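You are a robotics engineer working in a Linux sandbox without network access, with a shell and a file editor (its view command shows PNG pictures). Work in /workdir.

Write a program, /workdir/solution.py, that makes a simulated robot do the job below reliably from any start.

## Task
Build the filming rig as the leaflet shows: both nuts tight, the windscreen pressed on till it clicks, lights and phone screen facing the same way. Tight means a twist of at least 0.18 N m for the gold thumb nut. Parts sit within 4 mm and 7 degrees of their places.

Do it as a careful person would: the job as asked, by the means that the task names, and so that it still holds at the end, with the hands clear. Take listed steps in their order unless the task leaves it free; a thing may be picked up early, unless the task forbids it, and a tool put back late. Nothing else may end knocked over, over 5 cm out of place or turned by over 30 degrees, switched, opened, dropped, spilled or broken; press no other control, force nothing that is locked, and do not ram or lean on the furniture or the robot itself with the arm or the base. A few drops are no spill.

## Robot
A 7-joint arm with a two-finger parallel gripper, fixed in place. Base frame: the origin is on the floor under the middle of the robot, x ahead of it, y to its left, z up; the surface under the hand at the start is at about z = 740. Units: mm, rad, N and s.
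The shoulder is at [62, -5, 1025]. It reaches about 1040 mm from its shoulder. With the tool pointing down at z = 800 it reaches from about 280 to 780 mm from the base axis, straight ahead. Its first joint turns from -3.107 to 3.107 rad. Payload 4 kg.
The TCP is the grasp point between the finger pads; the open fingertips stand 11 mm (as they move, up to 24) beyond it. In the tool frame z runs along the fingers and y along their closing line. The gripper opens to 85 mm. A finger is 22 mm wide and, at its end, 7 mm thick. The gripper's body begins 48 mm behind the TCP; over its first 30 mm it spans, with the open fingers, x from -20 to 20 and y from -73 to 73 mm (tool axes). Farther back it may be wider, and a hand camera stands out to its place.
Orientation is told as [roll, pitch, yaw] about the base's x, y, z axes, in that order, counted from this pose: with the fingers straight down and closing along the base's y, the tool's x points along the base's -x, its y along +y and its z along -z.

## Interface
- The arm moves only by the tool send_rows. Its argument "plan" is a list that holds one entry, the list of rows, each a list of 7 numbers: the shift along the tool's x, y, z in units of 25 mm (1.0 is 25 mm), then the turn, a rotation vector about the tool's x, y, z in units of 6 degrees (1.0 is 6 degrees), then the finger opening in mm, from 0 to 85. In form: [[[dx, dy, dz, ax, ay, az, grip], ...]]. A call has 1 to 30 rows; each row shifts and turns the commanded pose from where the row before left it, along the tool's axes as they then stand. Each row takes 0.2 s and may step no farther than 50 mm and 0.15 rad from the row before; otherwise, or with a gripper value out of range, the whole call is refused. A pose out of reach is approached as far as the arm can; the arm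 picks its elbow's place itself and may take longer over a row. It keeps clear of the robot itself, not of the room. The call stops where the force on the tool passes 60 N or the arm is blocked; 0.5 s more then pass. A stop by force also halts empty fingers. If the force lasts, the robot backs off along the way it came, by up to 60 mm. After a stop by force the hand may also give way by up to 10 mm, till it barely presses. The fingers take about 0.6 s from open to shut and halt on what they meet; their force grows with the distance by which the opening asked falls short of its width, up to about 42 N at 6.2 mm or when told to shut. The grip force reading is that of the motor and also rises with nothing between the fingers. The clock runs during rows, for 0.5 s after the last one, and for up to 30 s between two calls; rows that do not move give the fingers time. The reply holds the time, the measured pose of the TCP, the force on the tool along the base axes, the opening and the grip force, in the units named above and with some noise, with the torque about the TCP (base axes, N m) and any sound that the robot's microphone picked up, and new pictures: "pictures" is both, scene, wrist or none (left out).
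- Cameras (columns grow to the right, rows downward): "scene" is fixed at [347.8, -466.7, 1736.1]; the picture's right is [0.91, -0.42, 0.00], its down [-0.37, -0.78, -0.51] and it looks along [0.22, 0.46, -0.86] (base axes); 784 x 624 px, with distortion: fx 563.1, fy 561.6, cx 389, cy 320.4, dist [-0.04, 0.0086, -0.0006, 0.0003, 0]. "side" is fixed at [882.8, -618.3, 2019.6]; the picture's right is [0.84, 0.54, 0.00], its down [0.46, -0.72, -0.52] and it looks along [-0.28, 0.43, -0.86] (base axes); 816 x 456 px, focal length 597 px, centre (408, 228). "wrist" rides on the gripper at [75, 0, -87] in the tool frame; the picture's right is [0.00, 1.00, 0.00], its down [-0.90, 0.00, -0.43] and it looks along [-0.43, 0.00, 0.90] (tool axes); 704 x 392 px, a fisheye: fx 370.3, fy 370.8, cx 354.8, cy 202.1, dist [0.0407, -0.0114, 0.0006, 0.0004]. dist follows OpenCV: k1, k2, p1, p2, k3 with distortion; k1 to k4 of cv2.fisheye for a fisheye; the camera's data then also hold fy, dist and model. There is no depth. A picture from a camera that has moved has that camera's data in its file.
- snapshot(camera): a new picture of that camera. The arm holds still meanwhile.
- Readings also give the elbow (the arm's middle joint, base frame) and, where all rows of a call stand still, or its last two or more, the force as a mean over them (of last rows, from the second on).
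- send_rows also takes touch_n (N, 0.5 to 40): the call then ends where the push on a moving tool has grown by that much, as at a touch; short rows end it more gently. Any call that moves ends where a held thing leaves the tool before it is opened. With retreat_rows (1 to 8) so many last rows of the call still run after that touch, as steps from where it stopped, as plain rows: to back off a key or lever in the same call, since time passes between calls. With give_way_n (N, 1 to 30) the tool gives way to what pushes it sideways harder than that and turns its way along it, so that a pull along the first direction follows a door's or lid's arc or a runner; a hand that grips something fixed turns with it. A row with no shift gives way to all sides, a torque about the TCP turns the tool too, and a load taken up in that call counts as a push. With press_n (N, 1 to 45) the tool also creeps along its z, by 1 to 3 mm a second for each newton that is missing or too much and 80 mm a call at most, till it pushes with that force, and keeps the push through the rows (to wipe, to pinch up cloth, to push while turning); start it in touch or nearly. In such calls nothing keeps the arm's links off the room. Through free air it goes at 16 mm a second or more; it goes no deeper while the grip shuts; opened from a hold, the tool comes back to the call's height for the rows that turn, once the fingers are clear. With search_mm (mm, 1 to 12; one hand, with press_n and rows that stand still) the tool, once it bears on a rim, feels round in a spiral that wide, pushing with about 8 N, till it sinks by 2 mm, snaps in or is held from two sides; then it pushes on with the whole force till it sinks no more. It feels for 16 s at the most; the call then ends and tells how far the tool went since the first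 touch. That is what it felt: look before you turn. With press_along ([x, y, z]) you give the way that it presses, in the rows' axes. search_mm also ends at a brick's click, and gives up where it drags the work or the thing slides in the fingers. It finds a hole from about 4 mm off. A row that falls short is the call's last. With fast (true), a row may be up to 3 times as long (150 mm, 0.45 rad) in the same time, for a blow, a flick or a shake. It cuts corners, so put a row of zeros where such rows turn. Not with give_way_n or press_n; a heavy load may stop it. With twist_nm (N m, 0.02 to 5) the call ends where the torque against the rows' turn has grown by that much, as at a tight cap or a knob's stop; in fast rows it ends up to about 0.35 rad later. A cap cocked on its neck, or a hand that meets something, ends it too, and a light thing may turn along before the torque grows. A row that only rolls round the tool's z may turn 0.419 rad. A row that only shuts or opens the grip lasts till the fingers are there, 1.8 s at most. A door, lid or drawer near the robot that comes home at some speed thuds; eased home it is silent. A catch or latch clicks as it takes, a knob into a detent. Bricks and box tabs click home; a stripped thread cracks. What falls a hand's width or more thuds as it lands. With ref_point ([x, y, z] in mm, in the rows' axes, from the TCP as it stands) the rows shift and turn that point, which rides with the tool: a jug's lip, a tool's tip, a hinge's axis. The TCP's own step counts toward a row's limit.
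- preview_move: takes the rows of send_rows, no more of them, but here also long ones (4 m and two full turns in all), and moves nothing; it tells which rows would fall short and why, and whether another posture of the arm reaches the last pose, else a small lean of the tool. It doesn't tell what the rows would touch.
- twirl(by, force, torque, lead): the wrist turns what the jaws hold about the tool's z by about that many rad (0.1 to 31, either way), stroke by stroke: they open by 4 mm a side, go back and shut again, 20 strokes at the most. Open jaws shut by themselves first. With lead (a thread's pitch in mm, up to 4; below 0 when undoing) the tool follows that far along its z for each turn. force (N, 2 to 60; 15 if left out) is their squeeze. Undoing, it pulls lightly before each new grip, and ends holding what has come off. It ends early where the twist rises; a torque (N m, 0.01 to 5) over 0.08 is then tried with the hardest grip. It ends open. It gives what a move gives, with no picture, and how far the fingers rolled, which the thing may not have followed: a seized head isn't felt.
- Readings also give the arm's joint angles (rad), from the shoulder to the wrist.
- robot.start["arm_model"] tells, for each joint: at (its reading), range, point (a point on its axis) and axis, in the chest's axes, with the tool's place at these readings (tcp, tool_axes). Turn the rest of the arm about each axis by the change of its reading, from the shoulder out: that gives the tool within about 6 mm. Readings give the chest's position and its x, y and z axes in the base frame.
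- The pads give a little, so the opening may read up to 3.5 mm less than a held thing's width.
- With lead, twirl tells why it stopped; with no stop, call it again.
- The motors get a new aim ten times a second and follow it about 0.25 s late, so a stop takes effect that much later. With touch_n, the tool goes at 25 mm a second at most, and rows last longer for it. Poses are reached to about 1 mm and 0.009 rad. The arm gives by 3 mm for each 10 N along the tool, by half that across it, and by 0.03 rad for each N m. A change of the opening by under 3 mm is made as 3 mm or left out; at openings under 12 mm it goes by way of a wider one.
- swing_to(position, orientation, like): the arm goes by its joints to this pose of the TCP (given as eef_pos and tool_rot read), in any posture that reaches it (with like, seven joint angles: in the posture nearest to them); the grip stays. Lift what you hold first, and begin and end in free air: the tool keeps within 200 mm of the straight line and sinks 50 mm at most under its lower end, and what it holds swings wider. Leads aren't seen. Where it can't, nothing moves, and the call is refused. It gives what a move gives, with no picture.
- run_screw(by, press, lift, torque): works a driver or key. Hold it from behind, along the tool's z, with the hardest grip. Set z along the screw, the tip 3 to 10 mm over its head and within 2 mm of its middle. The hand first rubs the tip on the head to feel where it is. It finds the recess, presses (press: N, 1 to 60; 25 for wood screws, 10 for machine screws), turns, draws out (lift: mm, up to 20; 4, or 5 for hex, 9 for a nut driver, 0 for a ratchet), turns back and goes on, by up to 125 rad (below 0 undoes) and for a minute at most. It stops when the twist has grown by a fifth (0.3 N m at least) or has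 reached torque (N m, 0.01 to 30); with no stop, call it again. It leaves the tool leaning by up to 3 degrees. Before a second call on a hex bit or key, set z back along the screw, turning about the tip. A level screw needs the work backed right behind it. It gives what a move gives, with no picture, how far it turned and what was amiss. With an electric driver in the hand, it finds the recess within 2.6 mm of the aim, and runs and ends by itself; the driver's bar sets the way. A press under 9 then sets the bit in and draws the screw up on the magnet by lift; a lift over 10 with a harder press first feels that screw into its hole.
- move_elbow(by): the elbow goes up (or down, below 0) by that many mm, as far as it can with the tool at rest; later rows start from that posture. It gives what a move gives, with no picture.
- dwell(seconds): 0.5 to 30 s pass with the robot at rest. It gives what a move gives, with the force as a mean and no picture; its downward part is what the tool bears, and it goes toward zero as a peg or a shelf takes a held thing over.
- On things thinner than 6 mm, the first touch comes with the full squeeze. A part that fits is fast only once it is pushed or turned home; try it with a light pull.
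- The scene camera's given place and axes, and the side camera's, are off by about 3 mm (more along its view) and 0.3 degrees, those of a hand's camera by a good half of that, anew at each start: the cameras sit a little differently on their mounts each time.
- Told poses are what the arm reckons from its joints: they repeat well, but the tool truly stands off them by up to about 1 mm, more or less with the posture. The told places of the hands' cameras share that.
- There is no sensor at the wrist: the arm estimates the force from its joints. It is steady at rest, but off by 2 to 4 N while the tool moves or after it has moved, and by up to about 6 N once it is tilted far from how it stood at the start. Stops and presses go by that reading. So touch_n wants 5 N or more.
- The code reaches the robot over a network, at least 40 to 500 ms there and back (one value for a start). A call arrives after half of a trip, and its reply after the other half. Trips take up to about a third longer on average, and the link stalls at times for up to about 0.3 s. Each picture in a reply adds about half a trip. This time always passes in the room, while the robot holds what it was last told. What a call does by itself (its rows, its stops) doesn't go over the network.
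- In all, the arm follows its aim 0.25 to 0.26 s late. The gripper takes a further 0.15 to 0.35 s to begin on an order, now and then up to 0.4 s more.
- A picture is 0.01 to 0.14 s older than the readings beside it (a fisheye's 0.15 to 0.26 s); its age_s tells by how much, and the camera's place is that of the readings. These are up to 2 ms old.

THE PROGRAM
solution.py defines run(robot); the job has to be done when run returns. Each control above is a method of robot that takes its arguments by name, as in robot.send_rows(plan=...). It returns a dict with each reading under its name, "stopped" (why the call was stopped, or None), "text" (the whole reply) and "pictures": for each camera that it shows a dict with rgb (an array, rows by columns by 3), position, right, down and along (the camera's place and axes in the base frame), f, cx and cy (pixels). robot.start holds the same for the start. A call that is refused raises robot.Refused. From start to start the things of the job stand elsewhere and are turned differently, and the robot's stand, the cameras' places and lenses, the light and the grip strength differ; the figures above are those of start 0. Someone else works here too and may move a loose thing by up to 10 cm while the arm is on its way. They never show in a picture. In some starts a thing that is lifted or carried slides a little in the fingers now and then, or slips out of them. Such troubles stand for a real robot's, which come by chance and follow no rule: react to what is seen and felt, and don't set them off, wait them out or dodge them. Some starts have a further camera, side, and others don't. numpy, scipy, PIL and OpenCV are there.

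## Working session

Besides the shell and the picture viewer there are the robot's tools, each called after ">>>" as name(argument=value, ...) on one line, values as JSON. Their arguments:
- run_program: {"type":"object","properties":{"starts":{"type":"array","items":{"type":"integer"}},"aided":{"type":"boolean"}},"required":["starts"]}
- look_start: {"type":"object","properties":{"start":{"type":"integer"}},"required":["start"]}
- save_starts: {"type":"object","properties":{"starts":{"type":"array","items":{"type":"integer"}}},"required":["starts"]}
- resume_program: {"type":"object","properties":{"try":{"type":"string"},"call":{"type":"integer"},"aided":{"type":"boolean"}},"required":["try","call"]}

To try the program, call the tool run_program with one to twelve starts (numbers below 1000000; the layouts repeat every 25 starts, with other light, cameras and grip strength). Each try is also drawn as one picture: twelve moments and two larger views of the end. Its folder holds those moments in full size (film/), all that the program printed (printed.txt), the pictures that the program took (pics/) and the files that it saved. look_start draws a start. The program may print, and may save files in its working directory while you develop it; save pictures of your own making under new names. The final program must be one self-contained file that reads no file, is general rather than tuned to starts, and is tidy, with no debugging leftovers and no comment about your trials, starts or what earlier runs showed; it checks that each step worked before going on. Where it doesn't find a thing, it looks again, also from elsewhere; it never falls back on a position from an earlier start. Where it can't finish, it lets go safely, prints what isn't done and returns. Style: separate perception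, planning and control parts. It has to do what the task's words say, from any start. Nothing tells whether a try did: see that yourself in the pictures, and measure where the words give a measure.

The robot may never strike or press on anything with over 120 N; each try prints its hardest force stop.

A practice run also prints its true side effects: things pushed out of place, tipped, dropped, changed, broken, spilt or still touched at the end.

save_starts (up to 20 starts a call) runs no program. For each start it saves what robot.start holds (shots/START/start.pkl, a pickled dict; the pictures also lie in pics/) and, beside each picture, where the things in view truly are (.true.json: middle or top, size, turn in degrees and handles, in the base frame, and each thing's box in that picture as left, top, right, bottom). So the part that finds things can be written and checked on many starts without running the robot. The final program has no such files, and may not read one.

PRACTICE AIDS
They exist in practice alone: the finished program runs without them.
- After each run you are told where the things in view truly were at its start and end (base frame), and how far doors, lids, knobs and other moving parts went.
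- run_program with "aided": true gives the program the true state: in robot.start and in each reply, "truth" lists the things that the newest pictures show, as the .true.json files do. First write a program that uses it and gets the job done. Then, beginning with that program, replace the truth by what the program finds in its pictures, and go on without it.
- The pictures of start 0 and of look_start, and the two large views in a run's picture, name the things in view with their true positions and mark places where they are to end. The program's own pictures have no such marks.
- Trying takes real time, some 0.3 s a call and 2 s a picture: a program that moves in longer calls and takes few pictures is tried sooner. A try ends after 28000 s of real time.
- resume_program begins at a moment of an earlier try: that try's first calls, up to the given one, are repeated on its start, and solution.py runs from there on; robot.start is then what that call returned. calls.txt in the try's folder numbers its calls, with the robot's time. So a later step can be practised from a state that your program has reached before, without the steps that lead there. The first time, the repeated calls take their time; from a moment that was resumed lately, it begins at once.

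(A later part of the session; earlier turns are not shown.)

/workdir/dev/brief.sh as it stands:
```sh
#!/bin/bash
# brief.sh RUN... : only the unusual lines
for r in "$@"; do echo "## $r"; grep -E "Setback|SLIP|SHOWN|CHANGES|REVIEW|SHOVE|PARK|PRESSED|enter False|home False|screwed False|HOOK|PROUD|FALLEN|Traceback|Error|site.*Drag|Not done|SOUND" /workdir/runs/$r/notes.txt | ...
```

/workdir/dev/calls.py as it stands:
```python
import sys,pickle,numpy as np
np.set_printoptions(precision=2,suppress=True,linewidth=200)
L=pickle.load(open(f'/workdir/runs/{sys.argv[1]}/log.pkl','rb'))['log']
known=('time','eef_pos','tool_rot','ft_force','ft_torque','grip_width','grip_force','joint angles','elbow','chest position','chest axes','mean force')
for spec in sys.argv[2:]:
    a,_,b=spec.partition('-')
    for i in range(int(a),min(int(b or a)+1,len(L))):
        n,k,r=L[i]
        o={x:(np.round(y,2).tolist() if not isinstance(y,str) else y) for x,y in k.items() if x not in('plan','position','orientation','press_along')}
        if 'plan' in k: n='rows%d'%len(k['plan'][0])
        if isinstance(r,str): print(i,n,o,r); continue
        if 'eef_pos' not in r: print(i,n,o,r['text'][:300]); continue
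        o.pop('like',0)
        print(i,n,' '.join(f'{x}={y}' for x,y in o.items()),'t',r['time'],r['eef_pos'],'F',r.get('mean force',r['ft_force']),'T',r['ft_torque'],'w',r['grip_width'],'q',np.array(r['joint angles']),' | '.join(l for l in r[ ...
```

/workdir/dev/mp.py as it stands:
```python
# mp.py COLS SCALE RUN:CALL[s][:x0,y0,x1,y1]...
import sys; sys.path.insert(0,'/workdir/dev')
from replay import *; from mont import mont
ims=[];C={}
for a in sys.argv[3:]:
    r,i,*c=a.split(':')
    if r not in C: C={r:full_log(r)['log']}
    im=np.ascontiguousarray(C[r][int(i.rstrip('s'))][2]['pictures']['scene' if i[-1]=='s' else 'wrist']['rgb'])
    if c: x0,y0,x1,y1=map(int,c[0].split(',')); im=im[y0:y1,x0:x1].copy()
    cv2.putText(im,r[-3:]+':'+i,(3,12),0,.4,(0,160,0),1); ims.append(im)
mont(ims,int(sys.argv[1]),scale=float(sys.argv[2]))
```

>>> run_program(starts=[212,213,214,215,216,217,218,219,220], aided=true)

```text
start 212: the program ran to its end; ended at 1312 s after 463 calls; force stops 0; side effects: none; picture: runs/030_start212/film.png
truly, at the start (base frame, mm): filming rig base middle [616.0, 61.0, 786.0], turned -83.0 degrees; white battery pack middle [830.0, 315.0, 752.0], turned 15.0 degrees; pink rig bar middle [737.0, 110.0, 748.0], turned 88.0 degrees; stand ring light middle [654.0, -364.0, 827.0], turned -179.0 degrees; blue phone cradle middle [759.0, -284.0, 773.0], turned 120.0 degrees; grey fill light middle [455.0, -28.0, 751.0], turned 157.0 degrees; red microphone mount middle [436.0, -147.0, 760.0], turned 57.0 degrees; black pop shield middle [650.0, -94.0, 806.0], turned -179.0 degrees; purple phone middle [532.0, 328.0, 814.0], turned -32.0 degrees; yellow light filter middle [495.0, 269.0, 780.0], turned -32.0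 degrees; silver pencil microphone middle [471.0, 230.0, 797.0], turned -32.0 degrees; gold thumb nut middle [543.0, -138.0, 747.0], turned 15.0 degrees; gold thumb nut middle [450.0, 77.0, 747.0], turned 147.0 degrees; orange windscreen middle [691.0, 549.0, 760.0], turned -156.0 degrees; peg block middle [652.0, -229.0, 751.0], turned -89.0 degrees; filming rig leaflet middle [931.0, -6.0, 873.0], turned -80.0 degrees
truly, at the end (base frame, mm): filming rig base middle [600.0, 58.0, 786.0], turned -92.0 degrees; white battery pack middle [600.0, 58.0, 766.0], turned 88.0 degrees; pink rig bar middle [600.0, 59.0, 814.0], turned 87.0 degrees; stand ring light middle [593.0, -119.0, 887.0], turned 87.0 degrees; blue phone cradle middle [600.0, 59.0, 840.0], turned 88.0 degrees; grey fill light middle [609.0, 236.0, 847.0], turned 87.0 degrees; red microphone mount middle [621.0, 176.0, 837.0], turned 87.0 degrees; black pop shield middle [646.0, 175.0, 894.0], turned 87.0 degrees; purple phone middle [600.0, 59.0, 912.0], turned 88.0 degrees; yellow light filter middle [615.0, 236.0, 876.0], turned 87.0 degrees; silver pencil microphone middle [606.0, 177.0, 889.0], turned -32.0 degrees; gold thumb nut middle [597.0, -12.0, 829.0], turned -1.0 degrees; gold thumb nut middle [603.0, 128.0, 829.0], turned 129.0 degrees; orange windscreen middle [606.0, 177.0, 936.0], turned -156.0 degrees; filming rig leaflet middle [935.0, -4.0, 873.0], turned -82.0 degrees; peg block middle [652.0, -229.0, 751.0], turned -89.0 degrees
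[463] The rig is built.

start 213: the program ran to its end; ended at 1269 s after 421 calls; force stops 0; side effects: none; picture: runs/030_start213/film.png
truly, at the start (base frame, mm): filming rig base middle [485.0, 179.0, 786.0], turned 75.0 degrees; white battery pack middle [361.0, 433.0, 752.0], turned 145.0 degrees; pink rig bar middle [660.0, 106.0, 748.0], turned 92.0 degrees; stand ring light middle [594.0, -333.0, 827.0], turned -172.0 degrees; blue phone cradle middle [346.0, -124.0, 773.0], turned 80.0 degrees; grey fill light middle [421.0, -5.0, 751.0], turned 105.0 degrees; red microphone mount middle [745.0, -217.0, 760.0], turned 55.0 degrees; black pop shield middle [554.0, -66.0, 806.0], turned -172.0 degrees; purple phone middle [594.0, 552.0, 814.0], turned -3.0 degrees; yellow light filter middle [591.0, 482.0, 780.0], turned -3.0 degrees; silver pencil microphone middle [589.0, 436.0, 797.0], turned -3.0 degrees; gold thumb nut middle [506.0, 17.0, 747.0], turned -43.0 degrees; gold thumb nut middle [705.0, -131.0, 747.0], turned -104.0 degrees; orange windscreen middle [576.0, 347.0, 760.0], turned 2.0 degrees; slotted block middle [591.0, 491.0, 752.0], turned 87.0 degrees
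truly, at the end (base frame, mm): filming rig base middle [486.0, 179.0, 786.0], turned 75.0 degrees; white battery pack middle [486.0, 179.0, 766.0], turned -105.0 degrees; pink rig bar middle [486.0, 180.0, 814.0], turned 75.0 degrees; stand ring light middle [440.0, 7.0, 887.0], turned 75.0 degrees; blue phone cradle middle [486.0, 180.0, 840.0], turned 75.0 degrees; grey fill light middle [532.0, 351.0, 847.0], turned 75.0 degrees; red microphone mount middle [531.0, 290.0, 837.0], turned 75.0 degrees; black pop shield middle [555.0, 284.0, 894.0], turned -105.0 degrees; purple phone middle [485.0, 180.0, 912.0], turned 75.0 degrees; yellow light filter middle [537.0, 350.0, 876.0], turned 75.0 degrees; silver pencil microphone middle [516.0, 294.0, 889.0], turned -15.0 degrees; gold thumb nut middle [503.0, 247.0, 829.0], turned -70.0 degrees; gold thumb nut middle [468.0, 112.0, 829.0], turned -100.0 degrees; orange windscreen middle [516.0, 294.0, 936.0], turned 18.0 degrees; filming rig leaflet middle [811.0, 184.0, 873.0], turned -95.0 degrees
[421] The rig is built.

start 214: the program ran to its end; ended at 1811 s after 521 calls; force stops 0; side effects: none; picture: runs/030_start214/film.png
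truly, at the start (base frame, mm): filming rig base middle [447.0, 40.0, 786.0], turned 12.0 degrees; white battery pack middle [348.0, 348.0, 752.0], turned -55.0 degrees; pink rig bar middle [665.0, 35.0, 748.0], turned -90.0 degrees; stand ring light middle [602.0, -365.0, 827.0], turned -179.0 degrees; blue phone cradle middle [480.0, -144.0, 773.0], turned -77.0 degrees; grey fill light middle [367.0, -143.0, 751.0], turned -114.0 degrees; red microphone mount middle [530.0, -314.0, 760.0], turned 94.0 degrees; black pop shield middle [598.0, -95.0, 806.0], turned -179.0 degrees; purple phone middle [714.0, 407.0, 814.0], turned -34.0 degrees; yellow light filter middle [674.0, 349.0, 780.0], turned -34.0 degrees; silver pencil microphone middle [648.0, 311.0, 797.0], turned -34.0 degrees; gold thumb nut middle [535.0, -147.0, 747.0], turned 173.0 degrees; gold thumb nut middle [728.0, -78.0, 747.0], turned 126.0 degrees; orange windscreen middle [483.0, 262.0, 760.0], turned 146.0 degrees; peg block middle [600.0, -230.0, 751.0], turned -89.0 degrees; filming rig leaflet middle [875.0, -33.0, 873.0], turned -86.0 degrees
truly, at the end (base frame, mm): filming rig base middle [447.0, 41.0, 786.0], turned 12.0 degrees; white battery pack middle [448.0, 41.0, 766.0], turned -168.0 degrees; pink rig bar middle [447.0, 41.0, 814.0], turned 12.0 degrees; stand ring light middle [590.0, -558.0, 795.0], turned -71.0 degrees; blue phone cradle middle [448.0, 41.0, 840.0], turned 12.0 degrees; grey fill light middle [622.0, 76.0, 847.0], turned 12.0 degrees; red microphone mount middle [566.0, 50.0, 837.0], turned 12.0 degrees; black pop shield middle [598.0, -95.0, 806.0], turned -179.0 degrees; purple phone middle [714.0, 407.0, 814.0], turned -34.0 degrees; yellow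 light filter middle [674.0, 349.0, 780.0], turned -34.0 degrees; silver pencil microphone middle [648.0, 311.0, 797.0], turned -34.0 degrees; gold thumb nut middle [379.0, 26.0, 829.0], turned 173.0 degrees; gold thumb nut middle [516.0, 55.0, 829.0], turned 118.0 degrees; orange windscreen middle [483.0, 262.0, 760.0], turned 146.0 degrees; peg block middle [600.0, -230.0, 751.0], turned -89.0 degrees
[521] Not done: these parts are not fitted: ring light (step 5), microphone (step 6), phone (step 6), light filter (step 6), pop shield (step 7), windscreen (step 7).

start 215: the program ran to its end; ended at 1798 s after 544 calls; force stops 0; side effects: none; picture: runs/030_start215/film.png
truly, at the start (base frame, mm): filming rig base middle [562.0, 185.0, 786.0], turned -90.0 degrees; white battery pack middle [521.0, 647.0, 752.0], turned -132.0 degrees; pink rig bar middle [701.0, 259.0, 748.0], turned 90.0 degrees; stand ring light middle [599.0, -304.0, 827.0], turned -179.0 degrees; blue phone cradle middle [464.0, -67.0, 773.0], turned -109.0 degrees; grey fill light middle [769.0, -208.0, 751.0], turned -137.0 degrees; red microphone mount middle [512.0, 27.0, 760.0], turned 84.0 degrees; black pop shield middle [593.0, -34.0, 806.0], turned -179.0 degrees; purple phone middle [531.0, 497.0, 814.0], turned 10.0 degrees; yellow light filter middle [543.0, 428.0, 780.0], turned 10.0 degrees; silver pencil microphone middle [551.0, 382.0, 797.0], turned 10.0 degrees; gold thumb nut middle [626.0, 325.0, 747.0], turned 142.0 degrees; gold thumb nut middle [395.0, 133.0, 747.0], turned 137.0 degrees; orange windscreen middle [371.0, 357.0, 760.0], turned -148.0 degrees; slotted block middle [542.0, 437.0, 752.0], turned 100.0 degrees; filming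 rig leaflet middle [836.0, 323.0, 873.0], turned -89.0 degrees
truly, at the end (base frame, mm): filming rig base middle [575.0, 187.0, 786.0], turned -98.0 degrees; white battery pack middle [575.0, 187.0, 766.0], turned -99.0 degrees; pink rig bar middle [575.0, 187.0, 814.0], turned 82.0 degrees; stand ring light middle [601.0, 363.0, 887.0], turned -98.0 degrees; blue phone cradle middle [575.0, 187.0, 840.0], turned -98.0 degrees; grey fill light middle [548.0, 11.0, 847.0], turned -99.0 degrees; red microphone mount middle [542.0, 73.0, 837.0], turned -99.0 degrees; black pop shield middle [593.0, -34.0, 806.0], turned -179.0 degrees; purple phone middle [574.0, 188.0, 912.0], turned -98.0 degrees; yellow light filter middle [403.0, 62.0, 741.0], turned 26.0 degrees; silver pencil microphone middle [557.0, 70.0, 889.0], turned -14.0 degrees; gold thumb nut middle [565.0, 118.0, 829.0], turned -148.0 degrees; gold thumb nut middle [586.0, 256.0, 829.0], turned 123.0 degrees; orange windscreen middle [371.0, 357.0, 760.0], turned -148.0 degrees; peg block middle [596.0, -169.0, 751.0], turned -89.0 degrees
[544] Not done: these parts are not fitted: light filter (step 6), pop shield (step 7), windscreen (step 7).

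start 216: the program ran to its end; ended at 1368 s after 505 calls; force stops 0; side effects: none; picture: runs/030_start216/film.png
truly, at the start (base frame, mm): filming rig base middle [414.0, -464.0, 786.0], turned -137.0 degrees; white battery pack middle [393.0, -248.0, 752.0], turned 100.0 degrees; pink rig bar middle [486.0, -533.0, 748.0], turned -136.0 degrees; stand ring light middle [130.0, -777.0, 827.0], turned 134.0 degrees; blue phone cradle middle [369.0, -801.0, 773.0], turned -54.0 degrees; grey fill light middle [206.0, -409.0, 751.0], turned 19.0 degrees; red microphone mount middle [37.0, -650.0, 760.0], turned -114.0 degrees; black pop shield middle [324.0, -588.0, 806.0], turned 134.0 degrees; purple phone middle [680.0, -164.0, 814.0], turned -34.0 degrees; yellow light filter middle [641.0, -222.0, 780.0], turned -34.0 degrees; silver pencil microphone middle [616.0, -260.0, 797.0], turned -34.0 degrees; gold thumb nut middle [146.0, -497.0, 747.0], turned 125.0 degrees; gold thumb nut middle [194.0, -537.0, 747.0], turned 15.0 degrees; orange windscreen middle [659.0, 6.0, 760.0], turned -13.0 degrees
truly, at the end (base frame, mm): filming rig base middle [403.0, -453.0, 786.0], turned -146.0 degrees; white battery pack middle [403.0, -453.0, 766.0], turned 34.0 degrees; pink rig bar middle [403.0, -454.0, 814.0], turned -146.0 degrees; stand ring light middle [551.0, -355.0, 887.0], turned -146.0 degrees; blue phone cradle middle [403.0, -454.0, 840.0], turned 34.0 degrees; grey fill light middle [255.0, -552.0, 847.0], turned -146.0 degrees; red microphone mount middle [296.0, -506.0, 837.0], turned -146.0 degrees; black pop shield middle [283.0, -486.0, 894.0], turned -146.0 degrees; purple phone middle [403.0, -453.0,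 912.0], turned -146.0 degrees; yellow light filter middle [251.0, -547.0, 876.0], turned 34.0 degrees; silver pencil microphone middle [305.0, -519.0, 889.0], turned -25.0 degrees; gold thumb nut middle [345.0, -492.0, 829.0], turned 117.0 degrees; gold thumb nut middle [461.0, -414.0, 829.0], turned 14.0 degrees; orange windscreen middle [305.0, -519.0, 936.0], turned -95.0 degrees; peg block middle [227.0, -682.0, 751.0], turned -136.0 degrees; filming rig leaflet middle [643.0, -625.0, 873.0], turned -124.0 degrees
[505] The rig is built.

start 217: the program ran to its end; ended at 1231 s after 402 calls; force stops 0; side effects: none; picture: runs/030_start217/film.png
truly, at the start (base frame, mm): filming rig base middle [526.0, 89.0, 786.0], turned 63.0 degrees; white battery pack middle [684.0, 371.0, 752.0], turned -31.0 degrees; pink rig bar middle [668.0, 90.0, 748.0], turned -88.0 degrees; stand ring light middle [597.0, -365.0, 827.0], turned 180.0 degrees; blue phone cradle middle [437.0, -189.0, 773.0], turned 19.0 degrees; grey fill light middle [721.0, -381.0, 751.0], turned -96.0 degrees; red microphone mount middle [333.0, 40.0, 760.0], turned -153.0 degrees; black pop shield middle [597.0, -95.0, 806.0], turned 180.0 degrees; purple phone middle [564.0, 391.0, 814.0], turned 10.0 degrees; yellow light filter middle [576.0, 322.0, 780.0], turned 10.0 degrees; silver pencil microphone middle [584.0, 277.0, 797.0], turned 10.0 degrees; gold thumb nut middle [415.0, -265.0, 747.0], turned -172.0 degrees; gold thumb nut middle [743.0, -33.0, 747.0], turned -175.0 degrees; orange windscreen middle [464.0, 331.0, 760.0], turned 88.0 degrees; peg block middle [597.0, -230.0, 751.0], turned -90.0 degrees
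truly, at the end (base frame, mm): filming rig base middle [526.0, 89.0, 786.0], turned 63.0 degrees; white battery pack middle [526.0, 89.0, 766.0], turned 63.0 degrees; pink rig bar middle [525.0, 88.0, 814.0], turned -117.0 degrees; stand ring light middle [444.0, -70.0, 887.0], turned 63.0 degrees; blue phone cradle middle [525.0, 89.0, 840.0], turned 63.0 degrees; grey fill light middle [607.0, 247.0, 847.0], turned 63.0 degrees; red microphone mount middle [593.0, 186.0, 837.0], turned 63.0 degrees; black pop shield middle [615.0, 175.0, 894.0], turned -117.0 degrees; purple phone middle [525.0, 89.0, 912.0], turned 63.0 degrees; yellow light filter middle [613.0, 244.0, 876.0], turned 63.0 degrees; silver pencil microphone middle [580.0, 193.0, 889.0], turned 3.0 degrees; gold thumb nut middle [494.0, 26.0, 829.0], turned -154.0 degrees; gold thumb nut middle [558.0, 151.0, 829.0], turned 171.0 degrees; orange windscreen middle [580.0, 193.0, 936.0], turned 32.0 degrees; filming rig leaflet middle [876.0, 28.0, 873.0], turned -88.0 degrees; peg block middle [597.0, -230.0, 751.0], turned -90.0 degrees
[402] The rig is built.

start 218: the program ran to its end; ended at 1294 s after 475 calls; force stops 0; side effects: none; picture: runs/030_start218/film.png
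truly, at the start (base frame, mm): filming rig base middle [357.0, 378.0, 786.0], turned 56.0 degrees; white battery pack middle [179.0, 449.0, 752.0], turned -40.0 degrees; pink rig bar middle [458.0, 558.0, 748.0], turned -43.0 degrees; stand ring light middle [716.0, 200.0, 827.0], turned -135.0 degrees; blue phone cradle middle [658.0, 327.0, 773.0], turned -55.0 degrees; grey fill light middle [736.0, 144.0, 751.0], turned 128.0 degrees; red microphone mount middle [470.0, 160.0, 760.0], turned -15.0 degrees; black pop shield middle [525.0, 390.0, 806.0], turned -135.0 degrees; purple phone middle [122.0, 826.0, 814.0], turned 37.0 degrees; yellow light filter middle [163.0, 770.0, 780.0], turned 37.0 degrees; silver pencil microphone middle [191.0, 733.0, 797.0], turned 37.0 degrees; gold thumb nut middle [447.0, 248.0, 747.0], turned -165.0 degrees; gold thumb nut middle [528.0, 277.0, 747.0], turned -126.0 degrees; orange windscreen middle [84.0, 622.0, 760.0], turned -90.0 degrees; peg block middle [620.0, 295.0, 751.0], turned -45.0 degrees
truly, at the end (base frame, mm): filming rig base middle [357.0, 378.0, 786.0], turned 55.0 degrees; white battery pack middle [357.0, 378.0, 766.0], turned -124.0 degrees; pink rig bar middle [357.0, 378.0, 814.0], turned -125.0 degrees; stand ring light middle [256.0, 232.0, 887.0], turned 55.0 degrees; blue phone cradle middle [357.0, 378.0, 840.0], turned -125.0 degrees; grey fill light middle [459.0, 525.0, 847.0], turned 55.0 degrees; red microphone mount middle [437.0, 467.0, 837.0], turned 55.0 degrees; black pop shield middle [457.0, 453.0, 894.0], turned -125.0 degrees; purple phone middle [357.0, 379.0, 912.0], turned 55.0 degrees; yellow light filter middle [464.0, 521.0, 876.0], turned 56.0 degrees; silver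 pencil microphone middle [424.0, 476.0, 889.0], turned 26.0 degrees; gold thumb nut middle [317.0, 321.0, 829.0], turned -176.0 degrees; gold thumb nut middle [397.0, 436.0, 829.0], turned -144.0 degrees; orange windscreen middle [424.0, 476.0, 936.0], turned -95.0 degrees; peg block middle [620.0, 295.0, 751.0], turned -45.0 degrees
[475] The rig is built.

start 219: the program ran to its end; ended at 1197 s after 428 calls; force stops 0; side effects: none; picture: runs/030_start219/film.png
truly, at the start (base frame, mm): filming rig base middle [427.0, 189.0, 786.0], turned 116.0 degrees; white battery pack middle [518.0, 576.0, 752.0], turned -76.0 degrees; pink rig bar middle [723.0, 160.0, 748.0], turned -92.0 degrees; stand ring light middle [640.0, -209.0, 827.0], turned -174.0 degrees; blue phone cradle middle [356.0, -58.0, 773.0], turned 120.0 degrees; grey fill light middle [632.0, 158.0, 751.0], turned 69.0 degrees; red microphone mount middle [478.0, -36.0, 760.0], turned -61.0 degrees; black pop shield middle [613.0, 59.0, 806.0], turned -174.0 degrees; purple phone middle [614.0, 522.0, 814.0], turned 6.0 degrees; yellow light filter middle [622.0, 452.0, 780.0], turned 6.0 degrees; silver pencil microphone middle [627.0, 407.0, 797.0], turned 6.0 degrees; gold thumb nut middle [767.0, -134.0, 747.0], turned 99.0 degrees; gold thumb nut middle [559.0, 273.0, 747.0], turned 119.0 degrees; orange windscreen middle [418.0, 377.0, 760.0], turned 135.0 degrees
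truly, at the end (base frame, mm): filming rig base middle [427.0, 189.0, 786.0], turned 117.0 degrees; white battery pack middle [427.0, 189.0, 766.0], turned -63.0 degrees; pink rig bar middle [427.0, 189.0, 814.0], turned -63.0 degrees; stand ring light middle [347.0, 348.0, 887.0], turned -63.0 degrees; blue phone cradle middle [427.0, 189.0, 840.0], turned 117.0 degrees; grey fill light middle [507.0, 30.0, 847.0], turned -63.0 degrees; red microphone mount middle [466.0, 77.0, 837.0], turned -64.0 degrees; black pop shield middle [445.0, 66.0, 894.0], turned 116.0 degrees; purple phone middle [427.0, 189.0, 912.0], turned -63.0 degrees; yellow light filter middle [501.0, 27.0, 876.0], turned -63.0 degrees; silver pencil microphone middle [481.0, 83.0, 889.0], turned -5.0 degrees; gold thumb nut middle [396.0, 252.0, 829.0], turned 115.0 degrees; gold thumb nut middle [458.0, 127.0, 829.0], turned 106.0 degrees; orange windscreen middle [481.0, 84.0, 936.0], turned 135.0 degrees; peg block middle [627.0, -75.0, 751.0], turned -84.0 degrees; filming rig leaflet middle [875.0, 263.0, 873.0], turned -90.0 degrees
[428] The rig is built.

start 220: the program ran to its end; ended at 5585 s after 1856 calls; force stops 0; side effects: none; picture: runs/030_start220/film.png
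truly, at the start (base frame, mm): filming rig base middle [442.0, 136.0, 786.0], turned 162.0 degrees; white battery pack middle [573.0, 314.0, 752.0], turned -102.0 degrees; pink rig bar middle [667.0, 111.0, 748.0], turned -90.0 degrees; stand ring light middle [597.0, -315.0, 827.0], turned 180.0 degrees; blue phone cradle middle [462.0, -234.0, 773.0], turned 168.0 degrees; grey fill light middle [439.0, -332.0, 751.0], turned -70.0 degrees; red microphone mount middle [407.0, -132.0, 760.0], turned -70.0 degrees; black pop shield middle [597.0, -45.0, 806.0], turned 180.0 degrees; purple phone middle [565.0, 549.0, 814.0], turned 6.0 degrees; yellow light filter middle [572.0, 479.0, 780.0], turned 6.0 degrees; silver pencil microphone middle [576.0, 433.0, 797.0], turned 6.0 degrees; gold thumb nut middle [756.0, -65.0, 747.0], turned -151.0 degrees; gold thumb nut middle [524.0, -15.0, 747.0], turned 33.0 degrees; orange windscreen middle [659.0, 415.0, 760.0], turned 75.0 degrees; slotted block middle [571.0, 488.0, 752.0], turned 96.0 degrees; filming rig leaflet middle [819.0, 243.0, 873.0], turned -96.0 degrees
truly, at the end (base frame, mm): filming rig base middle [442.0, 135.0, 786.0], turned 162.0 degrees; white battery pack middle [442.0, 135.0, 766.0], turned 162.0 degrees; pink rig bar middle [443.0, 135.0, 814.0], turned 162.0 degrees; stand ring light middle [273.0, 190.0, 887.0], turned -18.0 degrees; blue phone cradle middle [443.0, 135.0, 840.0], turned -18.0 degrees; grey fill light middle [612.0, 80.0, 847.0], turned -18.0 degrees; red microphone mount middle [550.0, 84.0, 837.0], turned -18.0 degrees; black pop shield middle [542.0, 61.0, 894.0], turned 163.0 degrees; purple phone middle [442.0, 135.0, 912.0], turned -18.0 degrees; yellow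 light filter middle [610.0, 74.0, 876.0], turned -18.0 degrees; silver pencil microphone middle [554.0, 98.0, 889.0], turned 14.0 degrees; gold thumb nut middle [376.0, 157.0, 829.0], turned 64.0 degrees; gold thumb nut middle [509.0, 113.0, 829.0], turned 38.0 degrees; orange windscreen middle [554.0, 98.0, 936.0], turned 91.0 degrees; peg block middle [597.0, -180.0, 751.0], turned -90.0 degrees
[1856] The rig is built.
```

```bash
cd /workdir; N=14 W=130 dev/brief.sh 030_start214 030_start215; N=30 W=110 dev/brief.sh 030_start220; grep -c Setback runs/030_start2*/notes.txt; grep "=== seat" runs/030_start220/notes.txt | cut -c1-40 | tr '\n' ';'
```

```text
## 030_start214
[34]   load SLIP [ 1.18 -0.08  5.86] [ 0.09 -5.03  0.1 ]  T[ 0.6 -1.1  0.7] t86
[36] Setback: the fill light slipped out of the fingers.
[67]   home False 5.03
[79]   PRESSED battery 35.0 short 5.12 []
[88]   PRESSED battery 47.25 short 5.02 []
[88] Setback: the battery does not go home.
[88] REVIEW
[241]   CHANGES [['peg block'], []]
[254]   load SLIP [0.42 0.04 5.76] [-0.    3.25 -0.03]  T[-0.2 -0.2  2.7] t4
[259]   SHOWN [20.86  0.1   3.06] [ 0.08 15.6  -0.39]  T[-10.    5.1  -9.7] t29
[262]   load SLIP [ 4.87  0.03 -3.8 ] [-0.09  1.76  0.09]  T[ -1.4   8.3 -18.3] t7
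[266]   SHOWN None
[269]   SHOWN [-16.42  -0.14   4.31] [-0.04 -7.64  0.41]  T[-0.7 -1.  -0.1] t36
[278]   home False 0.16
## 030_start215
[20] site (np.float64(-1.0), Drag(side=1, angle=-0.17453292519943295, slide=0), ['thumb nut', 'microphone mount', 'fill light']) c
[164] Setback: the fingers missed the thumb nut.
[164] REVIEW
[183]   CHANGES [['thumb nut'], []]
[274]   load SLIP [-3.62 -0.11  1.96] [ 0.05 -4.99 -0.01]  T[ 1.4 -0.7  0.1] t4
[278]   SHOWN [-3.29 -0.01  2.27] [ 0.02 -4.21  0.37]  T[ 0.7 -0.9  0.4] t57
[286]   home False -0.64
[298]   PRESSED fill light 20.0 short -0.23 []
[312]   load SLIP [0.75 0.11 6.74] [-0.17  0.34  0.04]  T[ 1.5 -0.7 -0.3] t1
[316]   SHOWN [0.78 0.04 6.7 ] [-0.01  0.44  0.13]  T[ 1.4 -1.  -0.7] t57
[319]   load SLIP [0.25 0.02 3.91] [-0.    0.09  0.11]  T[ 1.1 -0.7  0. ] t0
[323]   SHOWN [-0.12  0.07  3.96] [-0.1  -0.1   0.17]  T[ 1.4 -1.  -0.3] t57
[333]   home False -1.09
[346]   PRESSED phone cradle 30.0 short -0.05 []
## 030_start220
[27]   CHANGES [[], ['thumb nut']]
[58]   load SLIP [3.04 0.04 0.2 ] [-0.01  0.02  0.04]  T[-0.5  1.7 -2. ] t0
[62]   SHOWN [2.72 0.31 0.98] [-0.18 -0.21  0.01]  T[-0.9  1.2 -0.9] t42
[71]   home False -0.42
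[82]   PRESSED battery 35.0 short -0.04 []
[288]   PRESSED microphone 30.0 short -0.81 []
[292]   CHANGES [[], ['slotted block']]
[338]   load SLIP [-7.03  0.15  2.16] [-0.08 -6.96  0.05]  T[2.9 0.5 2.9] t0
[338]   enter False ((0, 0),) [False, False] short -0.5 [0.27 1.07]
[343]   SHOWN [-0.57 -0.31 -0.2 ] [ 0.2   0.51 -0.26]  T[ 0.   0.2 -1. ] t42
[351]   enter False ((0, 0),) [True, False] short -10.0 [-0.02  1.49]
[359]   enter False ((1.5, 0),) [True, False] short -9.19 [1.19 0.79]
[367]   enter False ((-1.5, 0),) [True, False] short -10.21 [-1.69  1.53]
[372]   SHOWN [-0.18  0.02  0.2 ] [ 0.02 -0.27 -0.12]  T[-0.6  1.1 -0.4] t42
[390]   enter False ((0, 0),) [True, True] short -10.39 [0.08 1.38]
[398]   enter False ((0, 1.5),) [True, False] short -9.29 [0.18 1.08]
[406]   enter False ((0, -1.5),) [True, False] short -10.41 [1.05 3.54]
[414]   enter False ((3, 0),) [True, False] short -10.11 [3.53 0.45]
[419]   SHOWN [ 0.08 -0.03 -0.11] [ 0.06  0.19 -0.06]  T[ 0.   0.8 -0.7] t42
[437]   enter False ((0, 0),) [True, True] short -10.27 [0.31 2.13]
[445]   enter False ((-3, 0),) [True, False] short -10.95 [-3.14  2.65]
[453]   enter False ((1.5, 1.5),) [True, False] short -9.77 [1.48 0.86]
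[461]   enter False ((-1.5, -1.5),) [True, False] short -9.96 [-0.64  3.89]
[462] Setback: the light filter did not go in.
[470]   enter False ((0, 0),) [False, False] short 17.95 [0.16 0.72]
[477]   SHOWN [ 0.06  0.01 -0.04] [ 0.02  0.21 -0.01]  T[-0.   0.  -0.6] t42
[485]   enter False ((0, 0),) [True, False] short 18.39 [0.01 0.33]
[491]   enter False ((1.5, 0),) [True, False] short 17.54 [ 0.94 -0.18]
[497]   enter False ((-1.5, 0),) [True, False] short 18.04 [-2.01 -0.85]
[504]   SHOWN [ 0.14  0.01 -0.05] [ 0.01  0.11 -0.01]  T[-0.5  0.3 -0.4] t42
runs/030_start212/notes.txt:3
runs/030_start213/notes.txt:0
runs/030_start214/notes.txt:7
runs/030_start215/notes.txt:2
runs/030_start216/notes.txt:1
runs/030_start217/notes.txt:0
runs/030_start218/notes.txt:0
runs/030_start219/notes.txt:0
runs/030_start220/notes.txt:9
[42] === seat 0 battery t 124.9 cpu 83.3;[82] === seat 1 bar t 212.1 cpu 87.83;[106] === seat 2 thumb nut t 269.3 cpu 9;[130] === seat 3 thumb nut t 520.0 cpu 9;[155] === seat 4 microphone mount t 759.;[177] === seat 5 fill light t 806.5 cpu ;[201] === seat 6 phone cradle t 869.0 cp;[226] === seat 7 ring light t 926.2 cpu ;[251] === seat 8 microphone t 979.5 cpu ;[288] === seat 9 phone t 1060.2 cpu 125.;[315] === seat 10 light filter t 1120.5 ;[551] === seat 10 light filter t 1785.0 ;[803] === seat 10 light filter t 2558.7 ;[1014] === seat 10 light filter t 3159.3;[1235] === seat 10 light filter t 3787.8;[1430] === seat 10 light filter t 4339.0;[1674] === seat 5 fill light t 5081.4 cp;[1686] === seat 5 fill light t 5142.9 cp;[1722] === seat 5 fill light t 5258.5 cp;[1744] === seat 5 fill light t 5330.9 cp;[1769] === seat 10 light filter t 5387.2;[1799] === seat 11 pop shield t 5452.0 c;[1824] === seat 12 windscreen t 5499.2 c;
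```

```bash
cd /workdir; awk -F'[][]' '$2>=234' runs/030_start214/notes.txt | grep -vE "REFUSED|refit rig" | cut -c1-150 | head -75
```

```text
[234]   seated microphone mount 0.65(0.73/0.93/109) [ 0.42 -1.03  0.21] [-0.83 -0.23 -0.16]  T[-0.2 -0.3 -1.3] t0
[234] === seat 5 fill light t 836.1 cpu 129.62
[234] take fill light cost 0.64 w 62 tilt 45 up-tilt 45
[241]   refit fill light 0.40(0.55/0.75/190) [ 0.12 -0.37  0.72] [-0.08 -0.1  -0.47]  T[-1.1 -1.3 -1. ] t90
[241]   NEAR fill light 0.39(0.53/0.75/190) [ 1.33 -0.36 -0.07] tilt 90  T[-2.3 -1.3 -0.2] t90
[241]   CHANGES [['peg block'], []]
[241] === seat 5 fill light t 849.7 cpu 135.49
[241] take fill light cost 0.49 w 62 tilt 45 up-tilt 45
[244]   refit fill light 0.45(0.62/0.75/192) [-0.56  0.06  0.13] [-0.02 -0.07  0.34]  T[-0.5 -1.3 -1.1] t90
[246]   refit fill light 0.42(0.57/0.74/317) [ 0.83 -0.15 -0.4 ] [-0.   -0.17 -0.16]  T[-1.4 -1.2 -0.7] t90
[246]   NEAR fill light 0.20(0.27/0.75/320) [-16.45  -6.41  -0.54] tilt 90  T[15.9  5.1 -0.6] t90
[248]   width 62.1
[249]   learn [-1.02  0.21 -0.07] [-0.14 -0.09 -0.15]  T[-1.2 -1.  -0.9] t90
[254]   load SLIP [0.42 0.04 5.76] [-0.    3.25 -0.03]  T[-0.2 -0.2  2.7] t4
[254]   host bar 0.84(0.88/1.00/123) [-0.05  0.69  0.09] [-0.04  0.13  0.06]  T[-0.4 -1.2 -1.1] t0
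[259]   SHOWN [20.86  0.1   3.06] [ 0.08 15.6  -0.39]  T[-10.    5.1  -9.7] t29
[262]   load SLIP [ 4.87  0.03 -3.8 ] [-0.09  1.76  0.09]  T[ -1.4   8.3 -18.3] t7
[262]   host bar 0.78(0.81/1.00/188) [ 0.1  -0.29 -0.17] [ 0.11  0.08 -0.05]  T[-0.5 -0.9 -0.9] t0
[266]   SHOWN None
[269]   SHOWN [-16.42  -0.14   4.31] [-0.04 -7.64  0.41]  T[-0.7 -1.  -0.1] t36
[273]   load  [-0.11  0.02 -0.12] [ 0.01 -0.2  -0.03]  T[-0.2 -1.3 -0.2] t1
[273]   host bar 0.79(0.81/1.00/257) [-0.03 -0.05  0.02] [ 0.13  0.02 -0.02]  T[-0.4 -0.9 -0.9] t0
[275]   enter True ((0, 0),) [True, False] short 0.36 [-0.64 -0.04]
[278]     push 20 felt 18.2 over floor 3.2
[278]   home False 0.16
[281]   seated fill light 0.46(0.65/0.75/112) [-0.39 -0.13 -0.25] [ 0.82  0.04 -0.02]  T[ 0.  -1.8 -0.4] t0
[291]     push 20 felt 18.8 over floor 5.7
[292]   PRESSED fill light 20.0 short 1.74 []
[292] === seat 6 phone cradle t 975.2 cpu 164.2
[292] take phone cradle cost 0.0 w 77 tilt 0 up-tilt 0
[296]   refit phone cradle 0.54(0.55/1.00/296) [-0.09  0.09 -0.41] [-0.04 -0.03  0.1 ]  T[ 0.3 -1.8 -1. ] t0
[298]   refit phone cradle 0.55(0.56/1.00/580) [ 0.21 -0.22  0.31] [0.01 0.04 0.02]  T[ 0.1 -1.6 -1.3] t0
[300]   width 76.8
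[301]   learn [0.17 0.03 0.01] [-0.15  0.1   0.36]  T[-0.4 -2.  -0.4] t0
[305]   load SLIP [-0.71 -0.11  5.65] [ 0.24 -0.08 -0.17]  T[-0.1 -1.   0.4] t1
[305]   host bar 0.83(0.85/1.00/219) [-0.19  0.02  0.05] [-0.15 -0.19  0.04]  T[-0.2 -0.9 -1. ] t0
[309]   SHOWN [-0.31 -0.08  4.56] [ 0.22 -0.54  0.03]  T[-0.9 -1.5 -1.2] t40
[312]   load SLIP [-0.96 -0.01  3.46] [-0.01 -0.26 -0.11]  T[ 0.2 -0.6 -1.3] t1
[312]   host bar 0.84(0.85/1.00/424) [0.02 0.02 0.11] [-0.21 -0.05  0.01]  T[-0.3 -0.9 -1.1] t0
[316]   SHOWN [-1.06 -0.02  3.04] [ 0.02 -1.25 -0.14]  T[-0.4 -1.8 -0.7] t38
[319]   load SLIP [-2.24 -0.03  6.64] [ 0.03 -1.5  -0.  ]  T[ 0.2 -0.9 -0.6] t2
[319]   host bar 0.82(0.83/1.00/617) [0.01 0.09 0.05] [-0.11 -0.03  0.01]  T[-0.3 -1.  -1.2] t0
[323]   SHOWN [-1.71  0.06  6.09] [-0.16 -0.92 -0.17]  T[-0.1 -1.9 -0.7] t38
[326]   load  [0.09 0.01 0.01] [-0.02  0.03  0.07]  T[-0.4 -1.7 -0.9] t1
[326]   host bar 0.83(0.83/1.00/596) [0.4  0.14 0.05] [ 0.08  0.14 -0.03]  T[-0.7 -1.2 -1.2] t0
[328]   enter True ((0, 0),) [True, False] short 0.06 [-0.11  0.06]
[331]     push 24 felt 22.7 over floor 2.5
[331]   home False -0.54
[334]   seated phone cradle 0.49(0.57/0.88/256) [-0.05 -0.98 -1.75] [ 0.38 -0.33  0.22]  T[ 0.3 -1.5 -1.7] t0
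[343]     push 30 felt 28.5 over floor 4.5
[344]   PRESSED phone cradle 30.0 short 0.54 []
[344] === seat 7 ring light t 1129.8 cpu 196.96
[344] take ring light cost 0.05 w 18.4 tilt 15 up-tilt 15
[349]   refit ring light 0.75(0.94/0.82/177) [-7.76 -0.    0.15] [ 0.09  0.03 -0.55]  T[-1.3 -1.1  0.2] t0
[349] === seat 7 ring light t 1138.5 cpu 197.13
[349] take ring light cost 0.05 w 18.4 tilt 15 up-tilt 15
[352]   refit ring light 0.74(0.93/0.82/176) [-0.04  0.1   0.01] [-0.03  0.03 -0.05]  T[-1.2 -1.2  0.2] t0
[352]   CHANGES [['peg block'], []]
[352] === seat 7 ring light t 1141.4 cpu 197.82
[352] take ring light cost 0.05 w 18.4 tilt 15 up-tilt 15
[355]   refit ring light 0.74(0.92/0.84/174) [ 7.88  0.05 -0.02] [-0.1   0.03  0.6 ]  T[-1.  -1.5 -0.3] t0
[355] === seat 7 ring light t 1145.0 cpu 197.94
[355] take ring light cost 0.05 w 18.4 tilt 15 up-tilt 15
[358]   refit ring light 0.74(0.92/0.83/176) [ 0.24 -0.06 -0.  ] [0.01 0.02 0.04]  T[-1.2 -1.4 -0.3] t0
[360]   refit ring light 0.74(0.93/0.82/262) [0.03 0.02 0.05] [ 0.    0.02 -0.03]  T[-1.2 -1.5 -0.3] t0
[362]   width 17.9
[363]   learn [-0.25 -0.59  0.04] [ 0.44 -0.06  0.46]  T[-1.1 -1.3  1. ] t0
[366] SOUND thud
[367] Setback: the ring light slipped out of the fingers.
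[373]   NEAR ring light 0.08(0.11/0.74/467) [  92.58   54.31 -207.75] tilt 91  T[  11.1 -429.    26.4] t56
[373] REVIEW
[390]   NEAR ring light 0.07(0.09/0.88/142) [ 0.13 -0.02 -0.  ] tilt 90  T[ -243.9 -1147.5    45. ] t56
[390]   NEAR ring light 0.07(0.08/0.86/220) [-0.38 -0.18 -0.01] tilt 90  T[ -122.4 -1158.1    45. ] t56
[390]   NEAR ring light 0.07(0.09/0.83/243) [65.69  5.91  0.  ] tilt 90  T[  -97.8 -1159.1    45. ] t56
[390]   NEAR ring light 0.10(0.14/0.75/142) [  0.36 -14.23   0.03] tilt 90  T[-414.6 -832.1   45. ] t56
```

```bash
cd /workdir; awk '/seat 10/{p=1} p' runs/030_start215/notes.txt | grep -vE "REFUSED|refit rig" | cut -c1-150 | head -50; echo; awk -F'[][]' '$2>=315 && $2<=352' runs/030_start220/notes.txt | cut -c1-150
```

```text
[439] === seat 10 light filter t 1384.0 cpu 155.68
[439] take light filter cost 0.05 w 3 tilt 15 up-tilt 15
[445]   refit light filter 0.63(0.71/0.94/110) [ 0.31 -0.5  -0.2 ] [ 0.06 -0.03 -0.47]  T[0.7 0.3 0.8] t0
[447]   refit light filter 0.70(0.79/0.90/203) [-0.44  0.23  0.47] [ 0.05 -0.09  0.17]  T[1.1 0.1 0.3] t0
[449]   width 3.0
[450]   learn [-0.19 -0.18  0.  ] [ 0.18 -0.02 -0.33]  T[ 0.8 -0.7  0.7] t0
[454] SOUND thud
[455] Setback: the light filter slipped out of the fingers.
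[462]   NEAR light filter 0.67(0.70/0.99/204) [ -61.41   -7.74 -328.49] tilt 90  T[ 1.6 -1.2 -0.8] t90
[462] === seat 10 light filter t 1446.0 cpu 156.94
[462] SHOVE light filter [-55.67   6.04   0.  ] 45
[467]   refit light filter 0.59(0.71/1.00/32) [-0.32  0.12 -0.  ] [ 0.01  0.   -0.27]  T[ 1.9 -1.3 -0.8] t90
[469]   refit light filter 0.62(0.66/0.98/118) [ 0.28 -0.05 -0.23] [-0.    0.03 -0.11]  T[ 1.6 -1.2 -0.6] t90
[479]   NEAR light filter 0.64(0.70/0.94/253) [-40.27   4.28   0.28] tilt 90  T[ 0.9 -1.5 -0.9] t90
[479] === seat 10 light filter t 1505.7 cpu 172.91
[479] SHOVE light filter [-55.06 -10.2    0.  ] 25
[484]   refit light filter 0.71(0.75/0.99/136) [-0.24 -0.58 -0.14] [ 0.01 -0.    0.41]  T[ 1.2 -0.9 -0.8] t90
[486]   refit light filter 0.70(0.72/0.99/278) [0.02 0.11 0.02] [-0.01  0.01 -0.11]  T[ 1.1 -1.  -0.8] t90
[495]   NEAR light filter 0.71(0.72/1.00/275) [-0.25  0.36  0.18] tilt 90  T[ 1.4 -1.4 -0.9] t90
[495] === seat 10 light filter t 1577.0 cpu 199.45
[495] SHOVE light filter [-55.06 -10.2    0.  ] 25
[500]   refit light filter 0.71(0.76/0.98/137) [-0.11 -0.4  -0.1 ] [ 0.01 -0.    0.03]  T[ 1.5 -1.  -0.8] t90
[502]   refit light filter 0.73(0.75/0.99/297) [ 0.07  0.05 -0.12] [-0.    0.   -0.14]  T[ 1.4 -1.  -0.7] t90
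[511]   NEAR light filter 0.71(0.73/1.00/289) [-2.09  0.23  0.24] tilt 90  T[ 1.5 -1.3 -1. ] t90
[511] === seat 10 light filter t 1650.3 cpu 227.66
[511] SHOVE light filter [-55.06 -10.24   0.  ] 25
[516]   refit light filter 0.72(0.75/1.00/137) [-0.15 -0.44 -0.36] [0.01 0.   0.15]  T[ 1.7 -0.8 -0.6] t90
[518]   refit light filter 0.72(0.73/1.00/297) [ 0.17 -0.04 -0.15] [ 0.01 -0.   -0.13]  T[ 1.5 -0.8 -0.5] t90
[527]   NEAR light filter 0.72(0.73/1.00/290) [-2.23 -0.12  0.9 ] tilt 90  T[ 0.7 -0.6 -1.4] t90
[527] === seat 10 light filter t 1722.3 cpu 254.98
[527] SHOVE light filter [-55.06 -10.21   0.  ] 25
[532]   refit light filter 0.71(0.74/1.00/137) [-0.15 -0.44 -0.56] [0.01 0.   0.02]  T[ 0.9 -0.2 -0.8] t90
[534]   refit light filter 0.72(0.74/1.00/297) [ 0.1  -0.08 -0.45] [ 0.01  0.   -0.15]  T[ 0.8 -0.1 -0.3] t90
[543]   NEAR light filter 0.70(0.72/1.00/289) [-1.62  0.06  0.36] tilt 90  T[ 1.4 -1.2 -0.7] t90
[544] Not done: these parts are not fitted: light filter (step 6), pop shield (step 7), windscreen (step 7).

[315]   seated phone 0.78(0.93/0.96/42) [ 0.09 -0.67  0.58] [-0.1  -0.33 -0.25]  T[-0.8  0.5 -1.6] t0
[315] === seat 10 light filter t 1120.5 cpu 130.08
[315] take light filter cost 0.01 w 3 tilt 7 up-tilt 8
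[321]   refit light filter 0.61(0.66/0.98/94) [ 0.77 -0.15  0.1 ] [-0.08 -0.04 -0.24]  T[-0.   1.4 -0.1] t0
[323]   refit light filter 0.69(0.78/0.92/161) [ 0.03 -0.1   0.22] [-0.06  0.    0.19]  T[-0.1  1.5 -0.4] t0
[325]   width 2.3
[326]   learn [-0.19  0.63 -0.01] [-0.53 -0.05  0.89]  T[-0.2  1.5 -0.3] t1
[330]   load  [ 0.03 -0.14 -0.  ] [ 0.03 -0.02 -0.08]  T[-0.2  0.9 -0.7] t0
[330]   host fill light 0.43(0.59/0.75/219) [ 1.5  -1.   -0.19] [ 0.23  0.03 -0.41]  T[-0.1  1.9 -1.7] t0
[332]   load  [-0.06 -0.1  -0.  ] [ 0.02 -0.   -0.06]  T[-0.2  1.9  0. ] t1
[332]   host fill light 0.46(0.62/0.75/255) [-0.11  0.21 -0.26] [0.1  0.03 0.07]  T[ 0.   1.7 -1.4] t0
[338]   load SLIP [-7.03  0.15  2.16] [-0.08 -6.96  0.05]  T[2.9 0.5 2.9] t0
[338]   enter False ((0, 0),) [False, False] short -0.5 [0.27 1.07]
[343]   SHOWN [-0.57 -0.31 -0.2 ] [ 0.2   0.51 -0.26]  T[ 0.   0.2 -1. ] t42
[346]   load  [-0.08  0.01 -0.  ] [ 0.   -0.01 -0.02]  T[ 0.4  1.  -0.9] t1
[346]   host fill light 0.38(0.55/0.70/302) [-0.04  0.13 -0.22] [ 0.1  -0.02 -0.  ]  T[109.1 152.6 -77.2] t90
[351]   enter False ((0, 0),) [True, False] short -10.0 [-0.02  1.49]
```

```bash
cd /workdir; export OMP_NUM_THREADS=1 OPENBLAS_NUM_THREADS=1; awk -F'[][]' '$2>390' runs/030_start214/notes.txt | grep -E "NEAR ring light 0.[2-9]|Setback|take|SHOVE" | cut -c1-150 | head; python3 dev/calls.py 030_start214 362-367 | sed 's/joints allow.*z of: [^|]*//; s/ T .* w/ w/' | cut -c1-230; python3 dev/calls.py 030_start215 449-455 | sed 's/joints allow.*z of: [^|]*//; s/ T .* w/ w/' | cut -c1-230;  python3 dev/calls.py 030_start220 332-340 | sed 's/joints allow.*z of: [^|]*//; s/ q .*//' | cut -c1-230; ls runs/030_start214/film; python3 dev/mp.py 3 0.75 030_start220:332 030_start220:338 030_start220:346 030_start220:343s:0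,0,704,392 030_start215:486 030_start214:373
```

```text
[398] Setback: no way was found to take the ring light.
[429] Setback: no way was found to take the ring light.
[459] Setback: no way was found to take the ring light.
[490] Setback: no way was found to take the ring light.
362 rows2  t 1155.1 [601.5, -363.8, 907.0] F [-0.39, 0.08, -0.38] w 17.9 q [-0.66  0.78  0.01  1.16 -0.2   1.   -2.36] 
363 rows2 pictures=wrist t 1156.2 [601.5, -363.8, 907.0] F [-0.38, 0.12, -0.14] w 17.9 q [-0.66  0.78  0.01  1.17 -0.2   1.   -2.36] 
364 rows5  t 1157.9 [601.2, -364.0, 934.7] F [-0.6, 0.1, -2.1] w 17.9 q [-0.66  0.76  0.02  1.12 -0.2   1.07 -2.37] 
365 rows4  t 1159.3 [600.2, -363.8, 1042.4] F [0.5, 0.5, -2.9] w 17.9 q [-0.66  0.71  0.01  0.87 -0.17  1.37 -2.43] 
366 swing_to  t 1164.2 [485.2, -168.3, 1054.3] F [1.0, 0.5, -0.3] w 0.0 q [-0.41  0.38 -0.01  1.36 -0.02  1.43 -1.07] heard: thud | stopped: the held thing left the tool; the commanded pose is now the measured one
367 rows4  t 1165.6 [484.9, -168.4, 1054.5] F [1.22, 0.38, -0.08] w 0.0 q [-0.41  0.38 -0.01  1.36 -0.02  1.43 -1.07] 
449 rows2  t 1409.8 [538.5, 426.6, 819.6] F [-0.55, 0.39, 1.16] w 3.0 q [ 0.79  0.86 -0.02  1.33  0.25  0.76  2.35] 
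450 rows2 pictures=wrist t 1411.1 [538.5, 426.6, 819.6] F [-0.55, 0.48, 1.28] w 3.0 q [ 0.79  0.86 -0.02  1.33  0.25  0.76  2.35] 
451 rows5  t 1413.2 [538.6, 426.6, 847.9] F [0.1, 0.6, -1.5] w 2.2 q [ 0.78  0.82 -0.03  1.3   0.24  0.82  2.36] 
452 rows9  t 1415.9 [537.8, 427.1, 1109.1] F [0.0, 0.0, -1.7] w 2.2 q [ 0.78  0.69 -0.07  0.7   0.21  1.55  2.5 ] 
453 swing_to  t 1422.9 [557.2, 185.1, 1111.4] F [0.2, -0.6, -0.7] w 2.2 q [ 0.31  0.45 -0.02  1.07 -0.04  1.51  0.48] 
454 swing_to  t 1427.8 [510.1, 67.5, 1110.6] F [-0.7, 0.2, 0.6] w 0.0 q [ 0.08  0.4  -0.01  1.15 -0.09  1.67 -0.9 ] heard: thud | stopped: the held thing left the tool; the commanded pose is now the measured one
455 rows4  t 1429.4 [510.0, 68.4, 1110.5] F [-0.33, -0.24, 0.24] w 0.0 q [ 0.08  0.4  -0.01  1.15 -0.09  1.67 -0.9 ] 
332 rows2 pictures=wrist t 1157.4 [608.3, 73.7, 981.5] F [0.26, -0.21, -1.05] T [0.11, 0.02, 0.05] w 2.3
333 rows1  t 1159.6 [608.3, 73.7, 981.5] F [0.3, -0.2, -1.1] T [0.12, 0.01, 0.05] w 2.3
334 rows1  t 1160.7 [607.3, 71.1, 981.7] F [0.3, 0.1, -0.9] T [0.07, -0.07, 0.0] w 2.3
335 rows9 touch_n=8 t 1163.4 [607.5, 71.5, 960.4] F [-0.7, 0.9, 0.7] T [-0.11, -0.09, 0.03] w 2.3
336 rows2  t 1164.7 [609.2, 74.1, 960.5] F [-0.8, 0.6, 0.0] T [-0.08, -0.17, -0.02] w 2.3
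337 rows22 touch_n=8 t 1170.0 [608.5, 74.0, 917.3] F [0.2, 0.2, 0.6] T [-0.05, 0.14, -0.08] w 2.3
338 rows2 pictures=wrist t 1171.3 [609.0, 74.4, 917.4] F [-0.71, -0.14, 0.58] T [-0.12, 0.19, -0.06] w 2.3
339 rows13  t 1175.8 [609.2, 74.8, 982.3] F [0.3, 1.6, -1.5] T [-0.2, 0.04, -0.09] w 2.3
340 rows2  t 1177.2 [609.1, 75.0, 1039.7] F [-1.0, 1.2, -1.1] T [-0.12, -0.18, -0.01] w 2.3
00_0s.png
01_67s.png
02_119s.png
03_178s.png
04_265s.png
05_366s.png
06_674s.png
07_918s.png
08_1132s.png
09_1323s.png
10_1565s.png
11_1811s.png
```

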